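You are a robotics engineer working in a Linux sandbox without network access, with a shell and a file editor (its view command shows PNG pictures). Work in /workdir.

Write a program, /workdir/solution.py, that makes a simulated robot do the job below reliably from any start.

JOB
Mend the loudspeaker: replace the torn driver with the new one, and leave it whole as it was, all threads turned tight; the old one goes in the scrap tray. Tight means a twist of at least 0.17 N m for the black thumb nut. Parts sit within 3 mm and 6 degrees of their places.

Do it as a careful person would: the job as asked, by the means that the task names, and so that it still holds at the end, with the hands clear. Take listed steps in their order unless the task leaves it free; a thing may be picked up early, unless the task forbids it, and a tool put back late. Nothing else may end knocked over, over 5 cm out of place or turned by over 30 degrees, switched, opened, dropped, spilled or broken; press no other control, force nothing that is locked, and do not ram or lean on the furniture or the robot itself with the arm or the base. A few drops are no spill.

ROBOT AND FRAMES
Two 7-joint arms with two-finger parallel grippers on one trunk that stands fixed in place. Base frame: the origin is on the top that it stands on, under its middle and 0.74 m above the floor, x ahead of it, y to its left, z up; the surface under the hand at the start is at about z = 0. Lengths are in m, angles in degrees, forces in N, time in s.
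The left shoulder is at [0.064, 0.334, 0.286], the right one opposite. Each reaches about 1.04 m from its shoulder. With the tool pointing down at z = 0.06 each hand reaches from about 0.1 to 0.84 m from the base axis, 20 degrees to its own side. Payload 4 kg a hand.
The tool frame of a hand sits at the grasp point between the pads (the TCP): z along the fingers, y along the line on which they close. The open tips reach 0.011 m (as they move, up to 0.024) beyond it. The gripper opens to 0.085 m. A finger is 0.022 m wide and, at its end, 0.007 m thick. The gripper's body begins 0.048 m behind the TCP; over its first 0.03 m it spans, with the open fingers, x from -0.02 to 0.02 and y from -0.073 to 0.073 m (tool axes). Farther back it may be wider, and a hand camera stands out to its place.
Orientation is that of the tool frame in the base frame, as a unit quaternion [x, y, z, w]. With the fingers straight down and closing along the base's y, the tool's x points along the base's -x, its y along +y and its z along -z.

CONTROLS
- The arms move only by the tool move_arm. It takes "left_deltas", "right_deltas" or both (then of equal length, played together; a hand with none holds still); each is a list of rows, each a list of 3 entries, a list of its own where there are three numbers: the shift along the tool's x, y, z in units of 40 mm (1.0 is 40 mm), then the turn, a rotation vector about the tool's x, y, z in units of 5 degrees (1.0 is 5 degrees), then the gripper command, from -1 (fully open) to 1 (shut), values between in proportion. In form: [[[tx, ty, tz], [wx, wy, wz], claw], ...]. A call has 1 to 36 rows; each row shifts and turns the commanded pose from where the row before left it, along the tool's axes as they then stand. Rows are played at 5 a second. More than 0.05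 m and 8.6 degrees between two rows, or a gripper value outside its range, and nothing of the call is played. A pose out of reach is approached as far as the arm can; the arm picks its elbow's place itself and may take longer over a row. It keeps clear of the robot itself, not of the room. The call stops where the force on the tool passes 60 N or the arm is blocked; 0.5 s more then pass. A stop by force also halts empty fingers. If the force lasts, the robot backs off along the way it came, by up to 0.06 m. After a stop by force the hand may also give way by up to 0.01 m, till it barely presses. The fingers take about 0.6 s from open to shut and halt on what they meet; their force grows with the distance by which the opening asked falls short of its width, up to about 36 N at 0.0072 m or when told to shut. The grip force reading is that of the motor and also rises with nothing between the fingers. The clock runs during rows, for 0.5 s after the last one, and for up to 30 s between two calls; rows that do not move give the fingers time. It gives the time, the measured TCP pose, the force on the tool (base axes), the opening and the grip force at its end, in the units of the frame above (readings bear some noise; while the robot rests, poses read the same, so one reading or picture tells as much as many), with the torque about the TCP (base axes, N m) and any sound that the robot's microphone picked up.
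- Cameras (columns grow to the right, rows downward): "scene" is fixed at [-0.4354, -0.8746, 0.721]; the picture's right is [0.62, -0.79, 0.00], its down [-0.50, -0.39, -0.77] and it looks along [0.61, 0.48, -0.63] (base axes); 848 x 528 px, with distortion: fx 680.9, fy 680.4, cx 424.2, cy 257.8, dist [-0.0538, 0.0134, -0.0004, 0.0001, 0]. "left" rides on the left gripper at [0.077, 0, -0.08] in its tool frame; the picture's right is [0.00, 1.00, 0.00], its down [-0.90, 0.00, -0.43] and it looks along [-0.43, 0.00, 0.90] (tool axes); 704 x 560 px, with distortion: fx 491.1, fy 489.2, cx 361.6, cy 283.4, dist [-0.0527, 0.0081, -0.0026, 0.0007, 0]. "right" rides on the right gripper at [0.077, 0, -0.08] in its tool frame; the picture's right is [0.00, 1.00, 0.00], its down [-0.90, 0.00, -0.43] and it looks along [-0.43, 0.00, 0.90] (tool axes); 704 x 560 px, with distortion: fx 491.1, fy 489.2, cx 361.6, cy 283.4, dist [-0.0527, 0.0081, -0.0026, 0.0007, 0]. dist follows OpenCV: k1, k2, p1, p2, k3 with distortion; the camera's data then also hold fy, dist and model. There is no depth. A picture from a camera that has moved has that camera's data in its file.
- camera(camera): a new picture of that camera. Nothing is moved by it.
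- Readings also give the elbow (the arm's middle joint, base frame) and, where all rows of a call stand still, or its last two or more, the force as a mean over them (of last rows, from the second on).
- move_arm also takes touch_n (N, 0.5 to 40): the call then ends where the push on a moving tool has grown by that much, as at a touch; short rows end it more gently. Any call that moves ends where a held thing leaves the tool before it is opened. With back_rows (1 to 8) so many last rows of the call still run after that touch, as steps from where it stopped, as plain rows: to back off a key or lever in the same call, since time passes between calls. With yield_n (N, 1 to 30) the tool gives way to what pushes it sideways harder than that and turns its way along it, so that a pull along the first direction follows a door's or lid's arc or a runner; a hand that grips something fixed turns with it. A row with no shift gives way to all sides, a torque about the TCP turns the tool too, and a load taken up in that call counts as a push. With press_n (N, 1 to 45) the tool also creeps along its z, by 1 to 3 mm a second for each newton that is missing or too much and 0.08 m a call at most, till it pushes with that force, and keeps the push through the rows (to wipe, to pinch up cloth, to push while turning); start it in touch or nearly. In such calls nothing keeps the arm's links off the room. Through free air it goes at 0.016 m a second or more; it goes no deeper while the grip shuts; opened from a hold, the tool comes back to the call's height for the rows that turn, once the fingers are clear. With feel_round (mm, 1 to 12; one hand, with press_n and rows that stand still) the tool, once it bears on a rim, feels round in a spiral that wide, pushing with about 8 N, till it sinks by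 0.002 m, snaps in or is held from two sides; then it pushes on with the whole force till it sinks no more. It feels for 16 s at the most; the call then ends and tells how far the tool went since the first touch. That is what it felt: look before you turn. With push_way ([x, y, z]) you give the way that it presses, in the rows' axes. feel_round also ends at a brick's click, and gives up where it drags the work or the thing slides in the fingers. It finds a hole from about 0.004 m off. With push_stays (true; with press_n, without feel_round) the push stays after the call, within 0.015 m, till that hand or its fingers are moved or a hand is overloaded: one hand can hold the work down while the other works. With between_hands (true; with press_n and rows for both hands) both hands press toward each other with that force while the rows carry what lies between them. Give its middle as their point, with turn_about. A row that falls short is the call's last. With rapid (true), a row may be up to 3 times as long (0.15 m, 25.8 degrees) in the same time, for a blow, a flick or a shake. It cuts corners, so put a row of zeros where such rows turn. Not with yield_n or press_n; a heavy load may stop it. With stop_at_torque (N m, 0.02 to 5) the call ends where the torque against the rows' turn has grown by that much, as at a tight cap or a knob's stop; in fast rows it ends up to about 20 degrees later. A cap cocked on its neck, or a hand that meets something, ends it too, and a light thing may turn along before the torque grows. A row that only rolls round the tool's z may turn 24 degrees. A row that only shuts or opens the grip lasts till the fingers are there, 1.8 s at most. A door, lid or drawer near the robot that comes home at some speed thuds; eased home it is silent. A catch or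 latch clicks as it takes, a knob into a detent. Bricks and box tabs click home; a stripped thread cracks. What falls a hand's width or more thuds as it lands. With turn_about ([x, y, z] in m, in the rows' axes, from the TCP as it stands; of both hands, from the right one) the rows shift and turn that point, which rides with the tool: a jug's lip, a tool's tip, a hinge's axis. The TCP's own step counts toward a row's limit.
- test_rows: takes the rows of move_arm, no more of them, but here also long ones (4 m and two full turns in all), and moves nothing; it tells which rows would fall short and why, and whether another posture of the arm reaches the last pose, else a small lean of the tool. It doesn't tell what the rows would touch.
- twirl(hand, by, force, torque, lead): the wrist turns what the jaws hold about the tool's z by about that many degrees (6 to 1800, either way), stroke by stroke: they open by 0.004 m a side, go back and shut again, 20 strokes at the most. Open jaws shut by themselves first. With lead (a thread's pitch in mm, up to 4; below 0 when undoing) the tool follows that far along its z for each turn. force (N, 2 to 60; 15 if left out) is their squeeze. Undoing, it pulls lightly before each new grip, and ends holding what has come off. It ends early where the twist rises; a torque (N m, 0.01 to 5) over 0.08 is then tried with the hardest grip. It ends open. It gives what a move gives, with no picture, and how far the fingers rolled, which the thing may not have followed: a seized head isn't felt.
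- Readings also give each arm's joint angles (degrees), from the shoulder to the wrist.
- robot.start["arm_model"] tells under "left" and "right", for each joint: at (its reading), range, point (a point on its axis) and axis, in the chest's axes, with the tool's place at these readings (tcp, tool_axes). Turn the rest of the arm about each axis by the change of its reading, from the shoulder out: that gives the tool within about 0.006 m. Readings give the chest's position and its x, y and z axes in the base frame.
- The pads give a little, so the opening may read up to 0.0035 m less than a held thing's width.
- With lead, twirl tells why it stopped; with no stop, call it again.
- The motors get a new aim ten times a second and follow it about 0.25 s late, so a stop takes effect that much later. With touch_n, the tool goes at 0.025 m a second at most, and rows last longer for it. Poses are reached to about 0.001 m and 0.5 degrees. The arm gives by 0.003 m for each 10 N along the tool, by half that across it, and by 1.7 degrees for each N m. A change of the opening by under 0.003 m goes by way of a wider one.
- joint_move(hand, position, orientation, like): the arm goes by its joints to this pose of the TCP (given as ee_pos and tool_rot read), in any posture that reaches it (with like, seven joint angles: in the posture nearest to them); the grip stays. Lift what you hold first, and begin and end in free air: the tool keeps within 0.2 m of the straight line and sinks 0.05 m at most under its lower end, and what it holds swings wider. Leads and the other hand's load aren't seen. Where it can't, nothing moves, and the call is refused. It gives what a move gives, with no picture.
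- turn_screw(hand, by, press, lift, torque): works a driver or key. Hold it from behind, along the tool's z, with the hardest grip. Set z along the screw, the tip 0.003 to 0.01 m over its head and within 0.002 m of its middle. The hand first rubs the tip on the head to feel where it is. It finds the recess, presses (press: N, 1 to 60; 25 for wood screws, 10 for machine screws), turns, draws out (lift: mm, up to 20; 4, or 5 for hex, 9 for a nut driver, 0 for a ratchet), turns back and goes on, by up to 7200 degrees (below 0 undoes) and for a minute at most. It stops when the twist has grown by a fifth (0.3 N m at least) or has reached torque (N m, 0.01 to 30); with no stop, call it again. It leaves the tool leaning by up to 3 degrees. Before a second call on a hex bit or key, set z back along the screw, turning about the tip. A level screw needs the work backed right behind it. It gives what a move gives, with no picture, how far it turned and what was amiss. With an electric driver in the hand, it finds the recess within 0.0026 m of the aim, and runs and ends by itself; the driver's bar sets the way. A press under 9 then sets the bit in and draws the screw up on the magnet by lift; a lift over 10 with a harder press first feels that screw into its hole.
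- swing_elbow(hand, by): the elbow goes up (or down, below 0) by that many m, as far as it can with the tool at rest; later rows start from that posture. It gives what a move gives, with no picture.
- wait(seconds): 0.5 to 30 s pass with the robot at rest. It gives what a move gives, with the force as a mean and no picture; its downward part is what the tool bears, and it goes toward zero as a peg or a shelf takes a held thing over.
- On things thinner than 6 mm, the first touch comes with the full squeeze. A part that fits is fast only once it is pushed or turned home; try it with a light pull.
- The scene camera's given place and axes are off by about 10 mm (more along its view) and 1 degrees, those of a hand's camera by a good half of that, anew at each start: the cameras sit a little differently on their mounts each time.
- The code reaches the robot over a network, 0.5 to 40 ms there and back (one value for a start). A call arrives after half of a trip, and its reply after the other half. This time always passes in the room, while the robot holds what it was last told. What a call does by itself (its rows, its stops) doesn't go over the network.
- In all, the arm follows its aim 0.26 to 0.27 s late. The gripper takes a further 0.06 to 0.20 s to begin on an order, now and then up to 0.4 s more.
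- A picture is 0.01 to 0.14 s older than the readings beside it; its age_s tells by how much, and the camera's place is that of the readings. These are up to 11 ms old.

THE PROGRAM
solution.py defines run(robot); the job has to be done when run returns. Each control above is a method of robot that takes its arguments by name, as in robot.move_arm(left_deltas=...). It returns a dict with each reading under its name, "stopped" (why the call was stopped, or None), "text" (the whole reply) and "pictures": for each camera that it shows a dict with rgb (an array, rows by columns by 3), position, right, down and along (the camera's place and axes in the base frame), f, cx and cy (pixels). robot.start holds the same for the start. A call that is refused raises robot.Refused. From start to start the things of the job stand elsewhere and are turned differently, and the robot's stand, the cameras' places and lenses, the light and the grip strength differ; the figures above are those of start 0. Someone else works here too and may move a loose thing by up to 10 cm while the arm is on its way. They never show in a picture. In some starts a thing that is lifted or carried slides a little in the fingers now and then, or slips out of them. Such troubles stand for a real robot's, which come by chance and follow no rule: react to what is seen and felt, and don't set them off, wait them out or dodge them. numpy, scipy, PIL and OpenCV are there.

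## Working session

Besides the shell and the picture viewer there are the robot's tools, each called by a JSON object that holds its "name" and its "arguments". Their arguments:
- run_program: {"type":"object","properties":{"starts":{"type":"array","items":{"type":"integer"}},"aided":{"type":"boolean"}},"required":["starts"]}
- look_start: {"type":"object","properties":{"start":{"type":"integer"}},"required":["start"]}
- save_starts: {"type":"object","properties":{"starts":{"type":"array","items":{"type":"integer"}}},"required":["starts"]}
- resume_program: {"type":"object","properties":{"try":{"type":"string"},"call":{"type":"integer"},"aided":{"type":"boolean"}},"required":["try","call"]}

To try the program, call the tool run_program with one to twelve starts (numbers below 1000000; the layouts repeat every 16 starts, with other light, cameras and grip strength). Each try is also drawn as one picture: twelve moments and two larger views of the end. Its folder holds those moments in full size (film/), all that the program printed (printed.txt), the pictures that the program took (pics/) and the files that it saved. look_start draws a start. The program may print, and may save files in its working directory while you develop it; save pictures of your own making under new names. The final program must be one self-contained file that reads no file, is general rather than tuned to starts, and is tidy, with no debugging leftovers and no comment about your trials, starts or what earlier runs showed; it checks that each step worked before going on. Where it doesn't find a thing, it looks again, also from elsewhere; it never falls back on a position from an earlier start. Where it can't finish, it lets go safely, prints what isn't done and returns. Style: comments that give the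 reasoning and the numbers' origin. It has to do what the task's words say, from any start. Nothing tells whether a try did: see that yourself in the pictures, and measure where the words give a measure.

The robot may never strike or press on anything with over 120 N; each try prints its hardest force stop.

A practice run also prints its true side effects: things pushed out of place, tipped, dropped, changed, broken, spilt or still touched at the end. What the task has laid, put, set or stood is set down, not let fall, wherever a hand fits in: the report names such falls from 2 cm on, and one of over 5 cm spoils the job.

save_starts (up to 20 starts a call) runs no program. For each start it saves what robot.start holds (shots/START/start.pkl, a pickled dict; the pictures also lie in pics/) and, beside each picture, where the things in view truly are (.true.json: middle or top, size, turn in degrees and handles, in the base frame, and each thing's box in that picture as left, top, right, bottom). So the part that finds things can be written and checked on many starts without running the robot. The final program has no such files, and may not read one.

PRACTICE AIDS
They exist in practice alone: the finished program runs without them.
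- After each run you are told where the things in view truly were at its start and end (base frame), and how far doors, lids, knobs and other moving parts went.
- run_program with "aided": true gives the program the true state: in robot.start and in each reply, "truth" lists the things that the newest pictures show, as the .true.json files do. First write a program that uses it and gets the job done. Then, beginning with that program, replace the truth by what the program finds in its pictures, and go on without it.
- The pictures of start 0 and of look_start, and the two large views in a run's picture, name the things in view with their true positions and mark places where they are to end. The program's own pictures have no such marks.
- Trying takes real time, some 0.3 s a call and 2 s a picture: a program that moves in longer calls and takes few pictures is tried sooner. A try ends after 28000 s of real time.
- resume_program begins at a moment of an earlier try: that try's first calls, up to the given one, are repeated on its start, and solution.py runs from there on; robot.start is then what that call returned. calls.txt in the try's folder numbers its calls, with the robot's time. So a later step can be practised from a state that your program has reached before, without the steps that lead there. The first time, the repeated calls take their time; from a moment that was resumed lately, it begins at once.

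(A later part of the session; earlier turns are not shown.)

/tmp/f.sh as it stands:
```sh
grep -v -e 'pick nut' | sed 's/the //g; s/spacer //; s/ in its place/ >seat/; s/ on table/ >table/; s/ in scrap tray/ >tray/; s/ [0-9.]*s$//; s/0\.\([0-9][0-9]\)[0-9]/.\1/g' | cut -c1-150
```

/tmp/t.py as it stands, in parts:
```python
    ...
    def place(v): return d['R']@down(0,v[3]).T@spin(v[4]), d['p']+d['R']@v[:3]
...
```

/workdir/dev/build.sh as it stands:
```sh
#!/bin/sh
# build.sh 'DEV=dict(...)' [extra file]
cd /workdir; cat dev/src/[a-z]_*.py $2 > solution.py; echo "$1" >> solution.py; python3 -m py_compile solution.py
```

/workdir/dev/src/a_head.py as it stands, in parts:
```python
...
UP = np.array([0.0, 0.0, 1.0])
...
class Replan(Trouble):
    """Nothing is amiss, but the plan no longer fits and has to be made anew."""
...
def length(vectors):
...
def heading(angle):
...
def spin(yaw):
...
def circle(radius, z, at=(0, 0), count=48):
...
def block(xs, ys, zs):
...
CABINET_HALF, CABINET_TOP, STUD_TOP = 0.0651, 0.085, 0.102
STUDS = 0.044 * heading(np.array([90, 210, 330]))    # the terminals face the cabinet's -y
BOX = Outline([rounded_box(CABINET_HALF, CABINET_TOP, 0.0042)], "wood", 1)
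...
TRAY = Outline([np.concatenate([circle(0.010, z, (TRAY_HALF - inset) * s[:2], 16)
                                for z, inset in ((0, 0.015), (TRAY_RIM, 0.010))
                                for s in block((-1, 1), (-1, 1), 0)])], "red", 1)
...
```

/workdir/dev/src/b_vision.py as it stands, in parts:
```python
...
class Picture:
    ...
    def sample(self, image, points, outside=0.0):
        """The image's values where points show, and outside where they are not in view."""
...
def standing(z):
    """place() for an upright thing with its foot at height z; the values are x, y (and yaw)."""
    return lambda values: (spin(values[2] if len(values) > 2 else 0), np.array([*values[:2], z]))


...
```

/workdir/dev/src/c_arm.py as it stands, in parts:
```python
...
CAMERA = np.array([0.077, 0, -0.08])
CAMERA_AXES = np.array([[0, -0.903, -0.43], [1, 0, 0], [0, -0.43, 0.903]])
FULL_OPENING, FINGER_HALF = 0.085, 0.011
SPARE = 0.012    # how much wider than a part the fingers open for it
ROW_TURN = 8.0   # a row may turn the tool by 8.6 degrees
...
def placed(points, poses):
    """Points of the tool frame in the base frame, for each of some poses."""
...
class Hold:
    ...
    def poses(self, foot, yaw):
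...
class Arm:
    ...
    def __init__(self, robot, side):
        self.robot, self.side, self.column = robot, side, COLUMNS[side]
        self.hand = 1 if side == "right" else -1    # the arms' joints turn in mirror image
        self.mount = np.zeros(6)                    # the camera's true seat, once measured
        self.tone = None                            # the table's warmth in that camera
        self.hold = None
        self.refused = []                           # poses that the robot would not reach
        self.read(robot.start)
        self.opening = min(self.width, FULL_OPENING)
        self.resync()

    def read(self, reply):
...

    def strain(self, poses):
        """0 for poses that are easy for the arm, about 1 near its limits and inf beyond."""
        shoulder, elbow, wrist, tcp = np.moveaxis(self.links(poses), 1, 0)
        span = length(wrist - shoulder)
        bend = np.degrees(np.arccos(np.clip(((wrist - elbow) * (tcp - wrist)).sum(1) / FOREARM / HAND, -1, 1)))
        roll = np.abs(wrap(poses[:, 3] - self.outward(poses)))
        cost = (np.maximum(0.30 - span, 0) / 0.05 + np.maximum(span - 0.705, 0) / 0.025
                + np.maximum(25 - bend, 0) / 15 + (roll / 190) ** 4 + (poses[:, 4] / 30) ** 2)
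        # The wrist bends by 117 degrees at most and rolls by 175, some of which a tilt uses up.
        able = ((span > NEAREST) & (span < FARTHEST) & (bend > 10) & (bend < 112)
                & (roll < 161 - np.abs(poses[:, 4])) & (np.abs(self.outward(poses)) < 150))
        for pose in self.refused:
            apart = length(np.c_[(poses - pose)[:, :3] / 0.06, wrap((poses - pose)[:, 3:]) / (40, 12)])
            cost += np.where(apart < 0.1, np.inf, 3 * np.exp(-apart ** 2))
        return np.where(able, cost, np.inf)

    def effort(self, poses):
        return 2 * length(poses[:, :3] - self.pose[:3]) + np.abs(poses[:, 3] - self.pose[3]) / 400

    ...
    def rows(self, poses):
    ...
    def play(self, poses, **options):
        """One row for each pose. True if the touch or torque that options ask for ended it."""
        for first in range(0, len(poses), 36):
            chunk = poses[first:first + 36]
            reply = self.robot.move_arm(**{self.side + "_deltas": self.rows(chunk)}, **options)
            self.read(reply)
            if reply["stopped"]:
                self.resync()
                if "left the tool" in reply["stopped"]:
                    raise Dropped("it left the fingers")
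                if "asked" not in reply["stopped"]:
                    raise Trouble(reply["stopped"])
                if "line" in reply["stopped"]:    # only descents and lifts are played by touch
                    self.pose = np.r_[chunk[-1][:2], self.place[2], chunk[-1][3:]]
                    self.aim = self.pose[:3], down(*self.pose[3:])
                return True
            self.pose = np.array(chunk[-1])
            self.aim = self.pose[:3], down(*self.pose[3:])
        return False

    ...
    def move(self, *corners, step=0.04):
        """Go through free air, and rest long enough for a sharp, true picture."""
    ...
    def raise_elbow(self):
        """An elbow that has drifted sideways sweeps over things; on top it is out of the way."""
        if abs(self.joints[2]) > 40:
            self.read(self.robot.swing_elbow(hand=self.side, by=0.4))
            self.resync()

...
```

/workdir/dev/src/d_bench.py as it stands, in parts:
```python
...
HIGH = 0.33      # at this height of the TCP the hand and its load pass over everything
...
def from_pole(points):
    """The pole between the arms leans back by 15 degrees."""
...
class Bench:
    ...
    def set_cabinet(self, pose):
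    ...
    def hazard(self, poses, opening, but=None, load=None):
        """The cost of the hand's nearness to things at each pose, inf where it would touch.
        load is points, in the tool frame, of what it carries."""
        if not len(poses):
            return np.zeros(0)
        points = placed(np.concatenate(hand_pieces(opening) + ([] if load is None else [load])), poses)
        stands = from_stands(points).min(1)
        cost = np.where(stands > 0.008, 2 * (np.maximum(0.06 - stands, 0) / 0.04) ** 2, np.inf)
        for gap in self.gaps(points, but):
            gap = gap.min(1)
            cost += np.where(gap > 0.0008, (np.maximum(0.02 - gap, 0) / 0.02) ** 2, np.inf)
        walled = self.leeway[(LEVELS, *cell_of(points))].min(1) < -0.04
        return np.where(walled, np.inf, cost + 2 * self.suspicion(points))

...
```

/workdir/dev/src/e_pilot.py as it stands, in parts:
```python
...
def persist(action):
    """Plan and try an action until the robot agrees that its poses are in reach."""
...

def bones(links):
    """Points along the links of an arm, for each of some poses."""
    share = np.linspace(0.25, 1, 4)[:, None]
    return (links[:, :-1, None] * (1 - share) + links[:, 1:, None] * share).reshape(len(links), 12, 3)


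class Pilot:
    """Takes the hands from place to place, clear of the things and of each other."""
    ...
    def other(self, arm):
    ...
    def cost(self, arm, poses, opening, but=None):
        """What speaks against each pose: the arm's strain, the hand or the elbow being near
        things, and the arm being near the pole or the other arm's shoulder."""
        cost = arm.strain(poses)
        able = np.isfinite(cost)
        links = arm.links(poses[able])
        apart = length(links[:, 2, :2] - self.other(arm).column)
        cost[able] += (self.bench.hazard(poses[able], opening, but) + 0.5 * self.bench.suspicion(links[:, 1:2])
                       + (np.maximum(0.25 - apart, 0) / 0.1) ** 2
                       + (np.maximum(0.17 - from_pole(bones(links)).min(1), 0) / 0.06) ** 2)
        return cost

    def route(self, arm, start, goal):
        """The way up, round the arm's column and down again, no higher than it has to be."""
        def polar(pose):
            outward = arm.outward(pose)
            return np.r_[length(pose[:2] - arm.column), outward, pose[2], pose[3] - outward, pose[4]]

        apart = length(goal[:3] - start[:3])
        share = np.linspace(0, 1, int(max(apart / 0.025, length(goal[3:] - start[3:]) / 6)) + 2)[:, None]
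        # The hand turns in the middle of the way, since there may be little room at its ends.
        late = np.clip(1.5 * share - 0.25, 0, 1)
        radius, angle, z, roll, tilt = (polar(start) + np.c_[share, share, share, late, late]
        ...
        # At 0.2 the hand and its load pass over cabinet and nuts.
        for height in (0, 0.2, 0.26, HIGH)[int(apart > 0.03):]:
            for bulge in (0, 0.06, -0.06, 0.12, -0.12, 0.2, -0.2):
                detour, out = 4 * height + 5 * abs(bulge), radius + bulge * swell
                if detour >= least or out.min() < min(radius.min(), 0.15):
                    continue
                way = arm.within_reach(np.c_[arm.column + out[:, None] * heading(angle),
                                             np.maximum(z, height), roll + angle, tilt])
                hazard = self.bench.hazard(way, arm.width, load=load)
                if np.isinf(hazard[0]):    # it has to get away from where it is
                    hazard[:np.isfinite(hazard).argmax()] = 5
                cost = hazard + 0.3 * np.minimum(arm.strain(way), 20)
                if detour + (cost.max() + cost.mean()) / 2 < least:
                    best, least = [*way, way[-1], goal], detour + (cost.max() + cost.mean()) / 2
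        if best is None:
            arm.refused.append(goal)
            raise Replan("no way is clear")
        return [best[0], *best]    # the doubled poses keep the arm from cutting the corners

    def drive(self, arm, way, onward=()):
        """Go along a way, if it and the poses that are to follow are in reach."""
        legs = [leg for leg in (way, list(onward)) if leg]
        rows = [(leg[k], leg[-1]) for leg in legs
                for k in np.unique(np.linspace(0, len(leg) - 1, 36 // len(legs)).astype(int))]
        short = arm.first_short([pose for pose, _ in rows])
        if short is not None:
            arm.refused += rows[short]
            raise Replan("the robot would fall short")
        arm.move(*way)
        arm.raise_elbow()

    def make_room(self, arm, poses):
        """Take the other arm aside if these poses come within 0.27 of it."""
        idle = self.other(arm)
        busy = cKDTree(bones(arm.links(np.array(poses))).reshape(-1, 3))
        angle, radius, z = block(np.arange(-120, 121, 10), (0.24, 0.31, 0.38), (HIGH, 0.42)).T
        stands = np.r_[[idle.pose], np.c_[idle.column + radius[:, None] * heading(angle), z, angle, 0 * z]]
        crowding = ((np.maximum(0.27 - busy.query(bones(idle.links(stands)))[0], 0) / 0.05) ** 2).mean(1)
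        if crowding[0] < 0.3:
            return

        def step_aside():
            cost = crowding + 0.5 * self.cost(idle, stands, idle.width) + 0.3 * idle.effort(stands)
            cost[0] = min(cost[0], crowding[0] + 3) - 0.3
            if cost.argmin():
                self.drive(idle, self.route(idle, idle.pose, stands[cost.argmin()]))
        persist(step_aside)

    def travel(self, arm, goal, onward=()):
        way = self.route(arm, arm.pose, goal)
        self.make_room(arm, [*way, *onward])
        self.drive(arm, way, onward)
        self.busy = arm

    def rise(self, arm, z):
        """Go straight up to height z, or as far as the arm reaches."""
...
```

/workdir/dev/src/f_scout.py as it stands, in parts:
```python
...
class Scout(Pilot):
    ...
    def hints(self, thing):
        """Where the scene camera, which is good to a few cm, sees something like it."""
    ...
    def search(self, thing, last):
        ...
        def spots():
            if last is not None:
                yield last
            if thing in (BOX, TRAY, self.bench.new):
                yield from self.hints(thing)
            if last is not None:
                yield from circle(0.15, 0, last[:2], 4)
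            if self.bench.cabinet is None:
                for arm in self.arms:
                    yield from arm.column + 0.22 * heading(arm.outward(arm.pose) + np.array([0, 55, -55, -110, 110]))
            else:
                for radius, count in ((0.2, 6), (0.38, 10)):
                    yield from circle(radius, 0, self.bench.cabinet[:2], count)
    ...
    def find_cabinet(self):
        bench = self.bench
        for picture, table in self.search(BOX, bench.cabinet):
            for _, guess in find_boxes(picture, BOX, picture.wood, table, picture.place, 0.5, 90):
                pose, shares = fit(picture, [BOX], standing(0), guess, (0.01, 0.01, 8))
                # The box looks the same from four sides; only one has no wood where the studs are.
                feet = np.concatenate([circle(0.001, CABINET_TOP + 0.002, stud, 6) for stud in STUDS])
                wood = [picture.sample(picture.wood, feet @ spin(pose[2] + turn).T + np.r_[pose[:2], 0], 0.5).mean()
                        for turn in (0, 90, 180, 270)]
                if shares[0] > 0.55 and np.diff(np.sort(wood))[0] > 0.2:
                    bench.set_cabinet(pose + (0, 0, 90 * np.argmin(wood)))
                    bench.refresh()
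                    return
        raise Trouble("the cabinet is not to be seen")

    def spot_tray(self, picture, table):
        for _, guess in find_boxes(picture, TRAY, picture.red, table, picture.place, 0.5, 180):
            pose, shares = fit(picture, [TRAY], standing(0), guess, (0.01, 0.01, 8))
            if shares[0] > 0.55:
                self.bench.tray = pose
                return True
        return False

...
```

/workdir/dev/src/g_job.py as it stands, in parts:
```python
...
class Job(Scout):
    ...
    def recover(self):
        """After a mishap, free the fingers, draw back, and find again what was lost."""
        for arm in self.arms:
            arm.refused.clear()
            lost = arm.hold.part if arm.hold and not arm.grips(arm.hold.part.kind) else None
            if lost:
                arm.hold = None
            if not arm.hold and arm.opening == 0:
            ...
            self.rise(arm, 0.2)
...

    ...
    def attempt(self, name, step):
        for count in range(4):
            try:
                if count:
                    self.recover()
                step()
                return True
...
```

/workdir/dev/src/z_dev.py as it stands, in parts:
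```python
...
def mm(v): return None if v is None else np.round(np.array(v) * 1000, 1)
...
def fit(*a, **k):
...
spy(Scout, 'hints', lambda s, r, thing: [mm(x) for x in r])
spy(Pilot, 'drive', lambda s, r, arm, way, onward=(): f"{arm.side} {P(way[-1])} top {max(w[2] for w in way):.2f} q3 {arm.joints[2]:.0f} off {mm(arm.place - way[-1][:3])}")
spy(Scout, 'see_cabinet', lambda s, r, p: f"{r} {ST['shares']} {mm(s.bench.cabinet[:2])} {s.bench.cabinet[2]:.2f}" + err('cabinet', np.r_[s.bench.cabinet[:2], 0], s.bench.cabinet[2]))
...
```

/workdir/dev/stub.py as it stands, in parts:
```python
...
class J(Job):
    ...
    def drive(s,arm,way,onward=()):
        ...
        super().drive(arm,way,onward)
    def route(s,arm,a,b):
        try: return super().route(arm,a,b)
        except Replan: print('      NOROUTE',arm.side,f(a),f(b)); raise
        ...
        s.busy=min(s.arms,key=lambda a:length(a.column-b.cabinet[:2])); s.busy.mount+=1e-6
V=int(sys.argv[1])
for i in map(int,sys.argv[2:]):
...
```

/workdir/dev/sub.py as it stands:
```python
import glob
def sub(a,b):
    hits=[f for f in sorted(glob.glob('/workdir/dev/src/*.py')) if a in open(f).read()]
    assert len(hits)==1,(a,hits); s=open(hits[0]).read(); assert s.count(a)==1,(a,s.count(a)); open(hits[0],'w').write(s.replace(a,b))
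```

View /tmp/m.png

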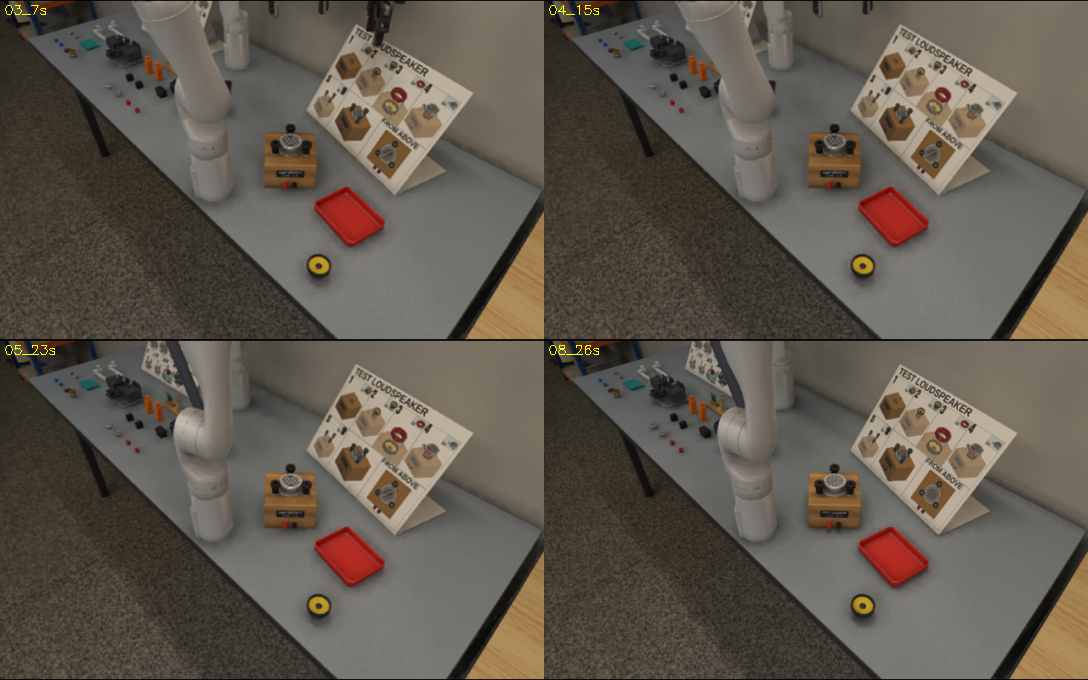

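```bash
cd /workdir && cat > /tmp/e.py <<'EOF'
exec(open('dev/sub.py').read())
# --- uncalibrated camera: height free
sub('''    """place() for an upright thing with its foot at height z; the values are x, y (and yaw)."""
    return lambda values: (spin(values[2] if len(values) > 2 else 0), np.array([*values[:2], z]))''',
'''    """place() for an upright thing with its foot at height z; the values are x, y, and if
    wanted the yaw and a rise."""
    return lambda values: (spin(sum(values[2:3])), np.array([*values[:2], z + sum(values[3:])]))''')
sub('''                pose, shares = fit(picture, [BOX], standing(0), guess, (0.01, 0.01, 8))
                # The box looks the same from four sides; only one has no wood where the studs are.
                feet = np.concatenate([circle(0.001, CABINET_TOP + 0.002, stud, 6) for stud in STUDS])
                wood = [picture.sample(picture.wood, feet @ spin(pose[2] + turn).T + np.r_[pose[:2], 0], 0.5).mean()
                        for turn in (0, 90, 180, 270)]
                if shares[0] > 0.55 and np.diff(np.sort(wood))[0] > 0.2:
                    bench.set_cabinet(pose + (0, 0, 90 * np.argmin(wood)))''',
'''                # The camera may still be 1 cm off its given place, so the height is left open.
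                pose, shares = fit(picture, [BOX], standing(0), np.r_[guess, 0], (0.01, 0.01, 8, 0.008))
                # The box looks the same from four sides; only one has no wood where the studs are.
                feet = np.concatenate([circle(0.001, CABINET_TOP + 0.002, stud, 6) for stud in STUDS])
                wood = [picture.sample(picture.wood, feet @ spin(pose[2] + turn).T + pose[[0, 1, 3]], 0.5).mean()
                        for turn in (0, 90, 180, 270)]
                if shares[0] > 0.55 and abs(pose[3]) < 0.025 and np.diff(np.sort(wood))[0] > 0.2:
                    bench.set_cabinet(pose[:3] + (0, 0, 90 * np.argmin(wood)))''')
sub('''            pose, shares = fit(picture, [TRAY], standing(0), guess, (0.01, 0.01, 8))
            if shares[0] > 0.55:
                self.bench.tray = pose
''','''            pose, shares = fit(picture, [TRAY], standing(0), np.r_[guess, 0], (0.01, 0.01, 8, 0.008))
            if shares[0] > 0.55 and abs(pose[3]) < 0.025:
                self.bench.tray = pose[:3]
''')
sub('''            if thing in (BOX, TRAY, self.bench.new):
                yield from self.hints(thing)
            if last is not None:
                yield from circle(0.15, 0, last[:2], 4)
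''','''            hints = self.hints(thing) if thing in (BOX, TRAY, self.bench.new) else []
            yield from hints
            for spot in hints[:1] if last is None else [last]:
                yield from circle(0.12, 0, spot[:2], 4)
''')
# --- arms clear of each other
sub('''def bones(links):
    """Points along the links of an arm, for each of some poses."""
    share = np.linspace(0.25, 1, 4)[:, None]
    return (links[:, :-1, None] * (1 - share) + links[:, 1:, None] * share).reshape(len(links), 12, 3)


''','')
sub('''    def strain(self, poses):
''','''    def bones(self, poses):
        """For each pose, the middles of balls of radius 0.06 that hold the arm and its camera."""
        links, share = self.links(poses), np.linspace(0.25, 1, 4)[:, None]
        along = links[:, :-1, None] * (1 - share) + links[:, 1:, None] * share
        return np.concatenate([along.reshape(len(poses), 12, 3), placed(CAMERA[None] - UP * 0.03, poses)], 1)

    def strain(self, poses):
''')
sub('''from_pole(bones(links)).min(1)''','''from_pole(arm.bones(poses[able])).min(1)''')
sub('''    def route(self, arm, start, goal):
        """The way up, round the arm's column and down again, no higher than it has to be."""
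''','''    def crowding(self, arm, poses, others):
        """The cost of an arm's nearness, at each pose, to the other arm at any of its poses."""
        tree = cKDTree(self.other(arm).bones(np.array(others)).reshape(-1, 3))
        apart = tree.query(arm.bones(np.array(poses)))[0]
        return np.where(apart.min(1) > 0.135, ((np.maximum(0.27 - apart, 0) / 0.05) ** 2).mean(1), np.inf)

    def route(self, arm, start, goal, others=()):
        """The way up, round the arm's column and down again, no higher than it has to be, and
        clear of the other arm if that has to stay in some poses."""
''')
sub('''                hazard = self.bench.hazard(way, arm.width, load=load)
''','''                hazard = self.bench.hazard(way, arm.width, load=load)
                if others:
                    hazard += self.crowding(arm, way, others)
''')
sub('''        if best is None:
            arm.refused.append(goal)
            raise Replan("no way is clear")
''','''        if best is None:
            arm.refuse([goal], "no way is clear")
''')
sub('''        if short is not None:
            arm.refused += rows[short]
            raise Replan("the robot would fall short")
        arm.move(*way)
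        arm.raise_elbow()
''','''        if short is not None:
            arm.refuse(rows[short], "the robot would fall short")
        arm.trust = 1.0    # a small error in the aim's axes adds up over a long way
        try:
            arm.move(*way)
        except Trouble:
            arm.blocked.append(way[-1])
            raise
        arm.raise_elbow()
''')
sub('''        """Take the other arm aside if these poses come within 0.27 of it."""
        idle = self.other(arm)
        busy = cKDTree(bones(arm.links(np.array(poses))).reshape(-1, 3))
        angle, radius, z = block(np.arange(-120, 121, 10), (0.24, 0.31, 0.38), (HIGH, 0.42)).T
        stands = np.r_[[idle.pose], np.c_[idle.column + radius[:, None] * heading(angle), z, angle, 0 * z]]
        crowding = ((np.maximum(0.27 - busy.query(bones(idle.links(stands)))[0], 0) / 0.05) ** 2).mean(1)
        if crowding[0] < 0.3:
            return

        def step_aside():
            cost = crowding + 0.5 * self.cost(idle, stands, idle.width) + 0.3 * idle.effort(stands)
            cost[0] = min(cost[0], crowding[0] + 3) - 0.3
            if cost.argmin():
                self.drive(idle, self.route(idle, idle.pose, stands[cost.argmin()]))
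        persist(step_aside)

    def travel(self, arm, goal, onward=()):
        way = self.route(arm, arm.pose, goal)
        self.make_room(arm, [*way, *onward])
        self.drive(arm, way, onward)
        self.busy = arm
''','''        """Take the other arm aside if these poses come near it; False if it finds no place."""
        idle = self.other(arm)
        angle, radius, z = block(np.arange(-120, 121, 10), (0.24, 0.31, 0.38), (HIGH, 0.42)).T
        stands = np.r_[[idle.pose], np.c_[idle.column + radius[:, None] * heading(angle), z, angle, 0 * z]]
        crowding = self.crowding(idle, stands, poses)

        def step_aside():
            cost = 2 * crowding + 0.5 * self.cost(idle, stands, idle.width) + 0.3 * idle.effort(stands)
            cost[0] = min(cost[0], 2 * crowding[0] + 3) - 0.5
            if cost.argmin():
                self.drive(idle, self.route(idle, idle.pose, stands[cost.argmin()], [arm.pose]))
            return np.isfinite(cost.min())
        return crowding[0] < 0.2 or persist(step_aside)

    def travel(self, arm, goal, onward=()):
        """Go to goal, with the other arm out of the way of that and of the poses to follow."""
        if not self.make_room(arm, [*self.route(arm, arm.pose, goal)[3:], *onward]):
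            arm.refuse([goal], "the other arm is in the way")
        self.drive(arm, self.route(arm, arm.pose, goal, [self.other(arm).pose]), onward)
        self.busy = arm
''')
sub('''        self.refused = []                           # poses that the robot would not reach
''','''        self.refused = []                           # poses that are out of reach for now
        self.blocked = []                           # poses that it met something on the way to
''')
sub('''        for pose in self.refused:
''','''        for pose in self.refused + self.blocked:
''')
sub('''    def effort(self, poses):
''','''    def refuse(self, poses, reason):
        self.refused += poses
        raise Replan(reason)

    def effort(self, poses):
''')
sub('''                if "asked" not in reply["stopped"]:
''','''                if "asked" not in reply["stopped"]:
                    self.blocked.append(self.pose)
''')
sub('''        if abs(self.joints[2]) > 40:
''','''        if length(self.elbow - self.links(self.pose[None])[0, 1]) > 0.1:
''')
sub('''np.where(stands > 0.008,''','''np.where(stands > 0.004,''')
sub('''            arm.refused.clear()
''','')
sub('''        for count in range(4):
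            try:
''','''        for count in range(4):
            for arm in self.arms:
                arm.refused.clear()
            try:
''')
sub('''q3 {arm.joints[2]:.0f} off {mm(arm.place - way[-1][:3])}")''','''q {np.round(arm.joints[:3])} elb {length(arm.elbow - arm.links(arm.pose[None])[0, 1]):.2f}")''')
sub('''    def route(s,arm,a,b):''','''XX''') if 0 else None
EOF
python3 /tmp/e.py; sed -i 's/def route(s,arm,a,b):/def route(s,arm,a,b,o=()):/; s/super().route(arm,a,b)/super().route(arm,a,b,o)/; s/s.st\[side+._ee_pos.\]=p; /s.st[side+"_ee_pos"]=p; s.st[side+"_elbow"]=arm.links(np.r_[p,y,0][None])[0,1]; /' dev/stub.py; sed -i 's/^if not hasattr//' dev/stub.py; time python3 dev/stub.py 1 11 14 | sh /tmp/f.sh
```

```text
layout 11
   turn nut 1 left tilt 0 -33..71 6.4
   turn nut 1 left tilt 0 -249..-153 6.5
   turn nut 1 left tilt 0 -25..71 9.1
   turn nut 1 left tilt 0 -233..-153 8.1
   turn nut 1 left tilt 0 -1..71 9.4
   turn nut 1 left tilt 0 -225..-153 10.1
   turn nut 1 left tilt 0 7..71 11.9
   turn nut 1 left tilt -10 -233..-177 8.3
        parked [ 0.2  -0.06]
   turn nut 2 left tilt 0 -65..79 2.0
        parked [ 0.22 -0.24]
   turn nut 3 left tilt 0 -168..24 1.6
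        parked [-0.1   0.14]
   pick grille >table left (.10 -.17 .11 y-170 t30) (.14 -.49 .02 y-120 t30) 2.4 2.8
      NOROUTE left (.10 -.17 .15 y-170 t30) (.14 -.49 .06 y-120 t30)
   pick grille >table left (.09 -.16 .11 y-65 t12) (.19 -.41 .02 y-80 t12) 1.8 2.8
      NOROUTE left (-.10 .14 .07 y-140 t0) (.09 -.16 .15 y-65 t12)
   pick grille >table right (.09 -.16 .11 y55 t-18) (-.08 -.45 .02 y-200 t-18) 2.4 2.1
   pick ring >table right (.09 -.16 .11 y30 t-24) (.18 -.44 .02 y-80 t-24) 2.2 2.1
   pick torn driver >tray right (.09 -.16 .10 y55 t-12) (.13 .16 .05 y-25 t-12) 3.0 0.4
   pick new driver >seat right (.17 .04 .05 y65 t-12) (.09 -.16 .10 y55 t-12) 1.0 3.0
   pick ring >seat right (.18 -.44 .02 y-80 t-24) (.09 -.16 .11 y30 t-24) 2.1 2.2
   pick grille >seat right (-.08 -.45 .02 y-200 t-18) (.09 -.16 .11 y55 t-18) 2.1 2.4
Trying to screw on nut 1: no arm gets there
Trying to screw on nut 1: no arm gets there
Trying to screw on nut 1: no arm gets there
Trying to screw on nut 1: no arm gets there
Not done: screw on nut 1; screw on nut 2; screw on nut 3
  sim 922 cpu 45
layout 14
   turn nut 1 right tilt 0 -65..127 1.4
         step_aside left (.29 .13 .33 y-40 t0) top 0.33
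         step_aside left (.01 .09 .42 y-100 t0) top 0.42
        parked [ 0.24 -0.02]
   turn nut 2 left tilt 0 -108..76 2.3
   turn nut 2 left tilt 0 -60..84 2.7
         step_aside right (.12 -.70 .33 y-80 t0) top 0.33
        parked [ 0.26 -0.1 ]
   turn nut 3 left tilt 0 -165..27 0.9
        parked [ 0.18 -0.08]
   pick grille >table left (.25 -.25 .11 y-90 t6) (.06 -.15 .02 y-140 t6) 1.3 1.1
   pick ring >table left (.25 -.26 .11 y-5 t-6) (.24 .07 .02 y-80 t-6) 1.1 0.5
   pick torn driver >tray left (.25 -.25 .10 y-90 t24) (.39 -.41 .05 y-90 t24) 2.2 1.1
   pick new driver >seat right (.31 -.56 .05 y35 t-18) (.25 -.26 .11 y-30 t-18) 0.5 1.9
         step_aside left (.30 .03 .33 y-50 t0) top 0.33
   pick ring >seat right (.24 .08 .02 y25 t-12) (.25 -.26 .11 y0 t-12) 0.7 1.2
         step_aside left (.01 .09 .42 y-100 t0) top 0.42
   pick grille >seat left (.06 -.15 .02 y-140 t6) (.25 -.25 .11 y-90 t6) 1.1 1.3
         step_aside right (.12 -.70 .33 y-80 t0) top 0.33
The loudspeaker is mended.
  sim 1385 cpu 12
real	0m58.309s
user	0m57.838s
sys	0m0.364s
```

```bash
cd /workdir && cat > /tmp/e.py <<'EOF'
exec(open('dev/sub.py').read())
sub('''        """For each pose, the middles of balls of radius 0.06 that hold the arm and its camera."""
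''','''        """For each pose, the middles of BALLS."""
''')
sub('''FULL_OPENING, FINGER_HALF''','''# Radii of balls that hold an arm: four each along upper arm, forearm and hand, and the camera.
BALLS = np.array([0.05, 0.05, 0.055, 0.075, 0.055, 0.05, 0.05, 0.065, 0.06, 0.06, 0.075, 0.06, 0.04])
FULL_OPENING, FINGER_HALF''') if 0 else None
sub('''FULL_OPENING, FINGER_HALF = 0.085, 0.011
''','''# Radii of balls that hold an arm: four each along upper arm, forearm and hand, and the camera.
BALLS = np.array([0.05, 0.05, 0.055, 0.075, 0.055, 0.05, 0.05, 0.065, 0.06, 0.06, 0.075, 0.06, 0.04])
FULL_OPENING, FINGER_HALF = 0.085, 0.011
''')
sub('''        tree = cKDTree(self.other(arm).bones(np.array(others)).reshape(-1, 3))
        apart = tree.query(arm.bones(np.array(poses)))[0]
        return np.where(apart.min(1) > 0.135, ((np.maximum(0.27 - apart, 0) / 0.05) ** 2).mean(1), np.inf)
''','''        own, theirs = arm.bones(np.array(poses)), self.other(arm).bones(np.array(others))
        gaps = np.min([cKDTree(theirs[:, k]).query(own)[0] - radius for k, radius in enumerate(BALLS)], 0) - BALLS
        return np.where(gaps.min(1) > 0.012, ((np.maximum(0.15 - gaps, 0) / 0.05) ** 2).mean(1), np.inf)
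''')
sub('''(0.24, 0.31, 0.38), (HIGH, 0.42)).T''','''(0.24, 0.31, 0.38, 0.46, 0.55), (HIGH, 0.42)).T''')
EOF
python3 /tmp/e.py; cat >> dev/stub.py <<'EOF'
EOF
sed -i 's/^V=int(sys.argv\[1\])/V=int(sys.argv[1])\n_r=Arm.refuse\ndef refuse(s,p,why):\n    print("      refuse",s.side,why,f(p[0])); _r(s,p,why)\nArm.refuse=refuse/; s/except Replan: print(.      NOROUTE.*; raise/except Replan: raise/' dev/stub.py; time python3 dev/stub.py 1 11 | sh /tmp/f.sh | head -60
```

```text
layout 11
   turn nut 1 left tilt 0 -33..71 6.4
      refuse left other arm is in way (.06 -.20 .17 y-33 t0)
   turn nut 1 left tilt 0 -249..-153 6.5
      refuse left other arm is in way (.06 -.20 .17 y-249 t0)
   turn nut 1 left tilt 0 -25..71 9.1
      refuse left other arm is in way (.06 -.20 .17 y-25 t0)
   turn nut 1 left tilt 0 -233..-153 8.1
      refuse left other arm is in way (.06 -.20 .17 y-233 t0)
   turn nut 1 left tilt 0 -1..71 9.4
      refuse left other arm is in way (.06 -.20 .17 y-1 t0)
   turn nut 1 left tilt 0 -225..-153 10.1
      refuse left other arm is in way (.06 -.20 .17 y-225 t0)
   turn nut 1 left tilt 0 7..71 11.9
      refuse left other arm is in way (.06 -.20 .17 y7 t0)
   turn nut 1 left tilt -10 -233..-177 8.3
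        parked [ 0.2  -0.06]
   turn nut 2 left tilt 0 -65..79 2.0
        parked [ 0.22 -0.24]
   turn nut 3 left tilt 0 -168..24 1.6
      refuse left other arm is in way (.20 -.36 .07 y-100 t0)
      refuse left other arm is in way (.20 -.36 .07 y80 t0)
      refuse left other arm is in way (.20 -.32 .07 y0 t0)
        parked [-0.1   0.14]
   pick grille >table left (.10 -.17 .11 y-170 t30) (.14 -.49 .02 y-120 t30) 2.4 2.8
      refuse left no way is clear (.14 -.49 .06 y-120 t30)
   pick grille >table left (.09 -.16 .11 y-65 t12) (.19 -.41 .02 y-80 t12) 1.8 2.8
      refuse left no way is clear (.09 -.16 .15 y-65 t12)
   pick grille >table right (.09 -.16 .11 y55 t-18) (-.08 -.45 .02 y-200 t-18) 2.4 2.1
   pick ring >table right (.09 -.16 .11 y30 t-24) (.18 -.44 .02 y-80 t-24) 2.2 2.1
   pick torn driver >tray right (.09 -.16 .10 y55 t-12) (.13 .16 .05 y-25 t-12) 3.0 0.4
   pick new driver >seat right (.17 .04 .05 y65 t-12) (.09 -.16 .10 y55 t-12) 1.0 3.0
   pick ring >seat right (.18 -.44 .02 y-80 t-24) (.09 -.16 .11 y30 t-24) 2.1 2.2
   pick grille >seat right (-.08 -.45 .02 y-200 t-18) (.09 -.16 .11 y55 t-18) 2.1 2.4
      refuse left other arm is in way (.20 -.06 .07 y-125 t0)
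      refuse left other arm is in way (.20 -.06 .07 y-70 t0)
      refuse left other arm is in way (.20 -.06 .07 y60 t0)
      refuse left other arm is in way (.20 -.06 .07 y-200 t0)
      refuse left other arm is in way (.20 -.06 .07 y-5 t0)
      refuse left other arm is in way (.20 -.06 .07 y-155 t0)
      refuse left other arm is in way (.20 -.06 .07 y-75 t0)
      refuse left other arm is in way (.20 -.06 .07 y85 t0)
      refuse left other arm is in way (.20 -.06 .07 y15 t0)
      refuse left other arm is in way (.20 -.06 .07 y-230 t0)
      refuse left other arm is in way (.20 -.06 .07 y-120 t0)
      refuse left other arm is in way (.20 -.06 .07 y-30 t0)
      refuse left other arm is in way (.20 -.06 .07 y-185 t0)
      refuse left other arm is in way (.20 -.06 .07 y45 t0)
      refuse left other arm is in way (.20 -.06 .07 y-80 t0)
      refuse left other arm is in way (.20 -.06 .07 y90 t0)
      refuse left other arm is in way (.20 -.06 .07 y-160 t0)
      refuse left other arm is in way (.20 -.06 .07 y-20 t0)
      refuse left other arm is in way (.20 -.06 .07 y-225 t0)
      refuse left other arm is in way (.20 -.06 .07 y-115 t0)
      refuse left other arm is in way (.20 -.06 .07 y30 t0)
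      refuse left other arm is in way (.20 -.06 .07 y-45 t0)
      refuse left other arm is in way (.20 -.06 .07 y-205 t0)
      refuse left other arm is in way (.20 -.06 .07 y75 t0)
      refuse left other arm is in way (.20 -.06 .07 y-135 t0)
Trying to screw on nut 1: no arm gets there
real	0m53.809s
user	0m52.808s
sys	0m0.480s
```

```bash
cd /workdir && cat > /tmp/e.py <<'EOF'
exec(open('dev/sub.py').read())
sub('''BALLS = np.array([0.05, 0.05, 0.055, 0.075, 0.055, 0.05, 0.05, 0.065, 0.06, 0.06, 0.075, 0.06, 0.04])''',
'''BALLS = np.array([46, 46, 46, 70, 46, 46, 46, 50, 50, 60, 75, 60, 40]) / 1000''')
EOF
python3 /tmp/e.py; time python3 dev/stub.py 1 11 | sh /tmp/f.sh | head -50; python3 dev/stub.py 0 0 1 2 3 4 5 6 7 8 9 10 12 13 15 | sh /tmp/f.sh | grep -v -e '^   turn' -e '^   pick' -e parked | uniq -c | head -70
```

```text
layout 11
   turn nut 1 left tilt 0 -33..71 6.4
         step_aside right (.35 -.57 .33 y-40 t0) top 0.36
         step_aside right (.38 -.52 .33 y-30 t0) top 0.33
        parked [ 0.2  -0.06]
   turn nut 2 left tilt 0 -65..79 2.0
        parked [ 0.22 -0.24]
   turn nut 3 left tilt 0 -168..24 1.6
         step_aside right (.21 -.51 .42 y-50 t0) top 0.42
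        parked [ 0.2  -0.36]
   pick grille >table left (.10 -.17 .11 y-170 t30) (.14 -.49 .02 y-120 t30) 2.4 2.8
      refuse left no way is clear (.14 -.49 .06 y-120 t30)
   pick grille >table left (.09 -.17 .11 y0 t-18) (-.06 .15 .02 y-160 t-18) 2.2 2.2
      refuse left no way is clear (-.06 .15 .06 y-160 t-18)
   pick grille >table right (.09 -.16 .11 y55 t-18) (-.08 -.45 .02 y-200 t-18) 2.4 2.1
         step_aside left (.29 .13 .33 y-40 t0) top 0.33
   pick ring >table right (.09 -.16 .11 y30 t-24) (.10 -.52 .02 y0 t-24) 2.2 2.5
   pick torn driver >tray right (.09 -.16 .10 y55 t-12) (.13 .16 .05 y-25 t-12) 3.0 0.4
         step_aside left (.38 .14 .42 y-30 t0) top 0.42
   pick new driver >seat right (.17 .04 .05 y65 t-12) (.09 -.16 .10 y55 t-12) 1.0 3.0
   pick ring >seat right (.10 -.52 .02 y-10 t-24) (.09 -.16 .11 y30 t-24) 2.5 2.2
   pick grille >seat right (-.08 -.45 .02 y-200 t-18) (.09 -.16 .11 y55 t-18) 2.1 2.4
         step_aside right (.35 -.57 .33 y-40 t0) top 0.33
         step_aside right (.29 -.52 .42 y-40 t0) top 0.42
      refuse left other arm is in way (.20 -.36 .07 y-135 t0)
      refuse left other arm is in way (.20 -.36 .07 y-70 t0)
         step_aside right (.24 -.48 .42 y-40 t0) top 0.42
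The loudspeaker is mended.
  sim 1510 cpu 20
      1 layout 0
      1 The loudspeaker is mended.
      1   sim 1341 cpu 8
      1 layout 1
      1       refuse left other arm is in way (.13 -.23 .17 y-42 t-5)
      1       refuse right no way is clear (-.02 -.10 .42 y110 t0)
      1       refuse left other arm is in way (.30 -.30 .07 y-60 t0)
      1       refuse left other arm is in way (.30 -.30 .07 y-160 t0)
      1       refuse right no way is clear (-.12 .18 .42 y110 t0)
      1 The loudspeaker is mended.
      1   sim 1431 cpu 12
      1 layout 2
      1 The loudspeaker is mended.
      1   sim 1381 cpu 12
      1 layout 3
      1 The loudspeaker is mended.
      1   sim 1382 cpu 13
      1 layout 4
      1 The loudspeaker is mended.
      1   sim 1368 cpu 12
      1 layout 5
      1       refuse left no way is clear (.35 .43 .42 y20 t0)
      1       refuse left no way is clear (.36 .38 .42 y10 t0)
      1       refuse left no way is clear (.37 .33 .42 y0 t0)
      1       refuse left no way is clear (.28 .41 .42 y20 t0)
      1       refuse left no way is clear (.28 .41 .33 y20 t0)
      1       refuse left no way is clear (.36 .27 .42 y-10 t0)
      1       refuse left no way is clear (.29 .37 .42 y10 t0)
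      1       refuse left no way is clear (.29 .37 .33 y10 t0)
      1       refuse left no way is clear (.35 .22 .42 y-20 t0)
      1       refuse left no way is clear (.30 .33 .42 y0 t0)
      1       refuse right other arm is in way (.01 .11 .08 y120 t-12)
      1 The loudspeaker is mended.
      1   sim 1413 cpu 18
      1 layout 6
      1 The loudspeaker is mended.
      1   sim 1360 cpu 13
      1 layout 7
      1 The loudspeaker is mended.
      1   sim 1375 cpu 11
      1 layout 8
      1 The loudspeaker is mended.
      1   sim 1330 cpu 11
      1 layout 9
      1 The loudspeaker is mended.
      1   sim 1399 cpu 10
      1 layout 10
      1 The loudspeaker is mended.
      1   sim 1368 cpu 11
      1 layout 12
      1 The loudspeaker is mended.
      1   sim 1386 cpu 14
      1 layout 13
      1 The loudspeaker is mended.
      1   sim 1364 cpu 12
      1 layout 15
      1 The loudspeaker is mended.
      1   sim 1387 cpu 12
real	0m21.507s
user	0m19.259s
sys	0m0.513s
```

```bash
cd /workdir && df -h . | tail -1; du -sh runs; dev/build.sh 'DEV=dict()'
```

```text
/dev/vda        252G  2.3G   79G   3% /
706M	runs
```

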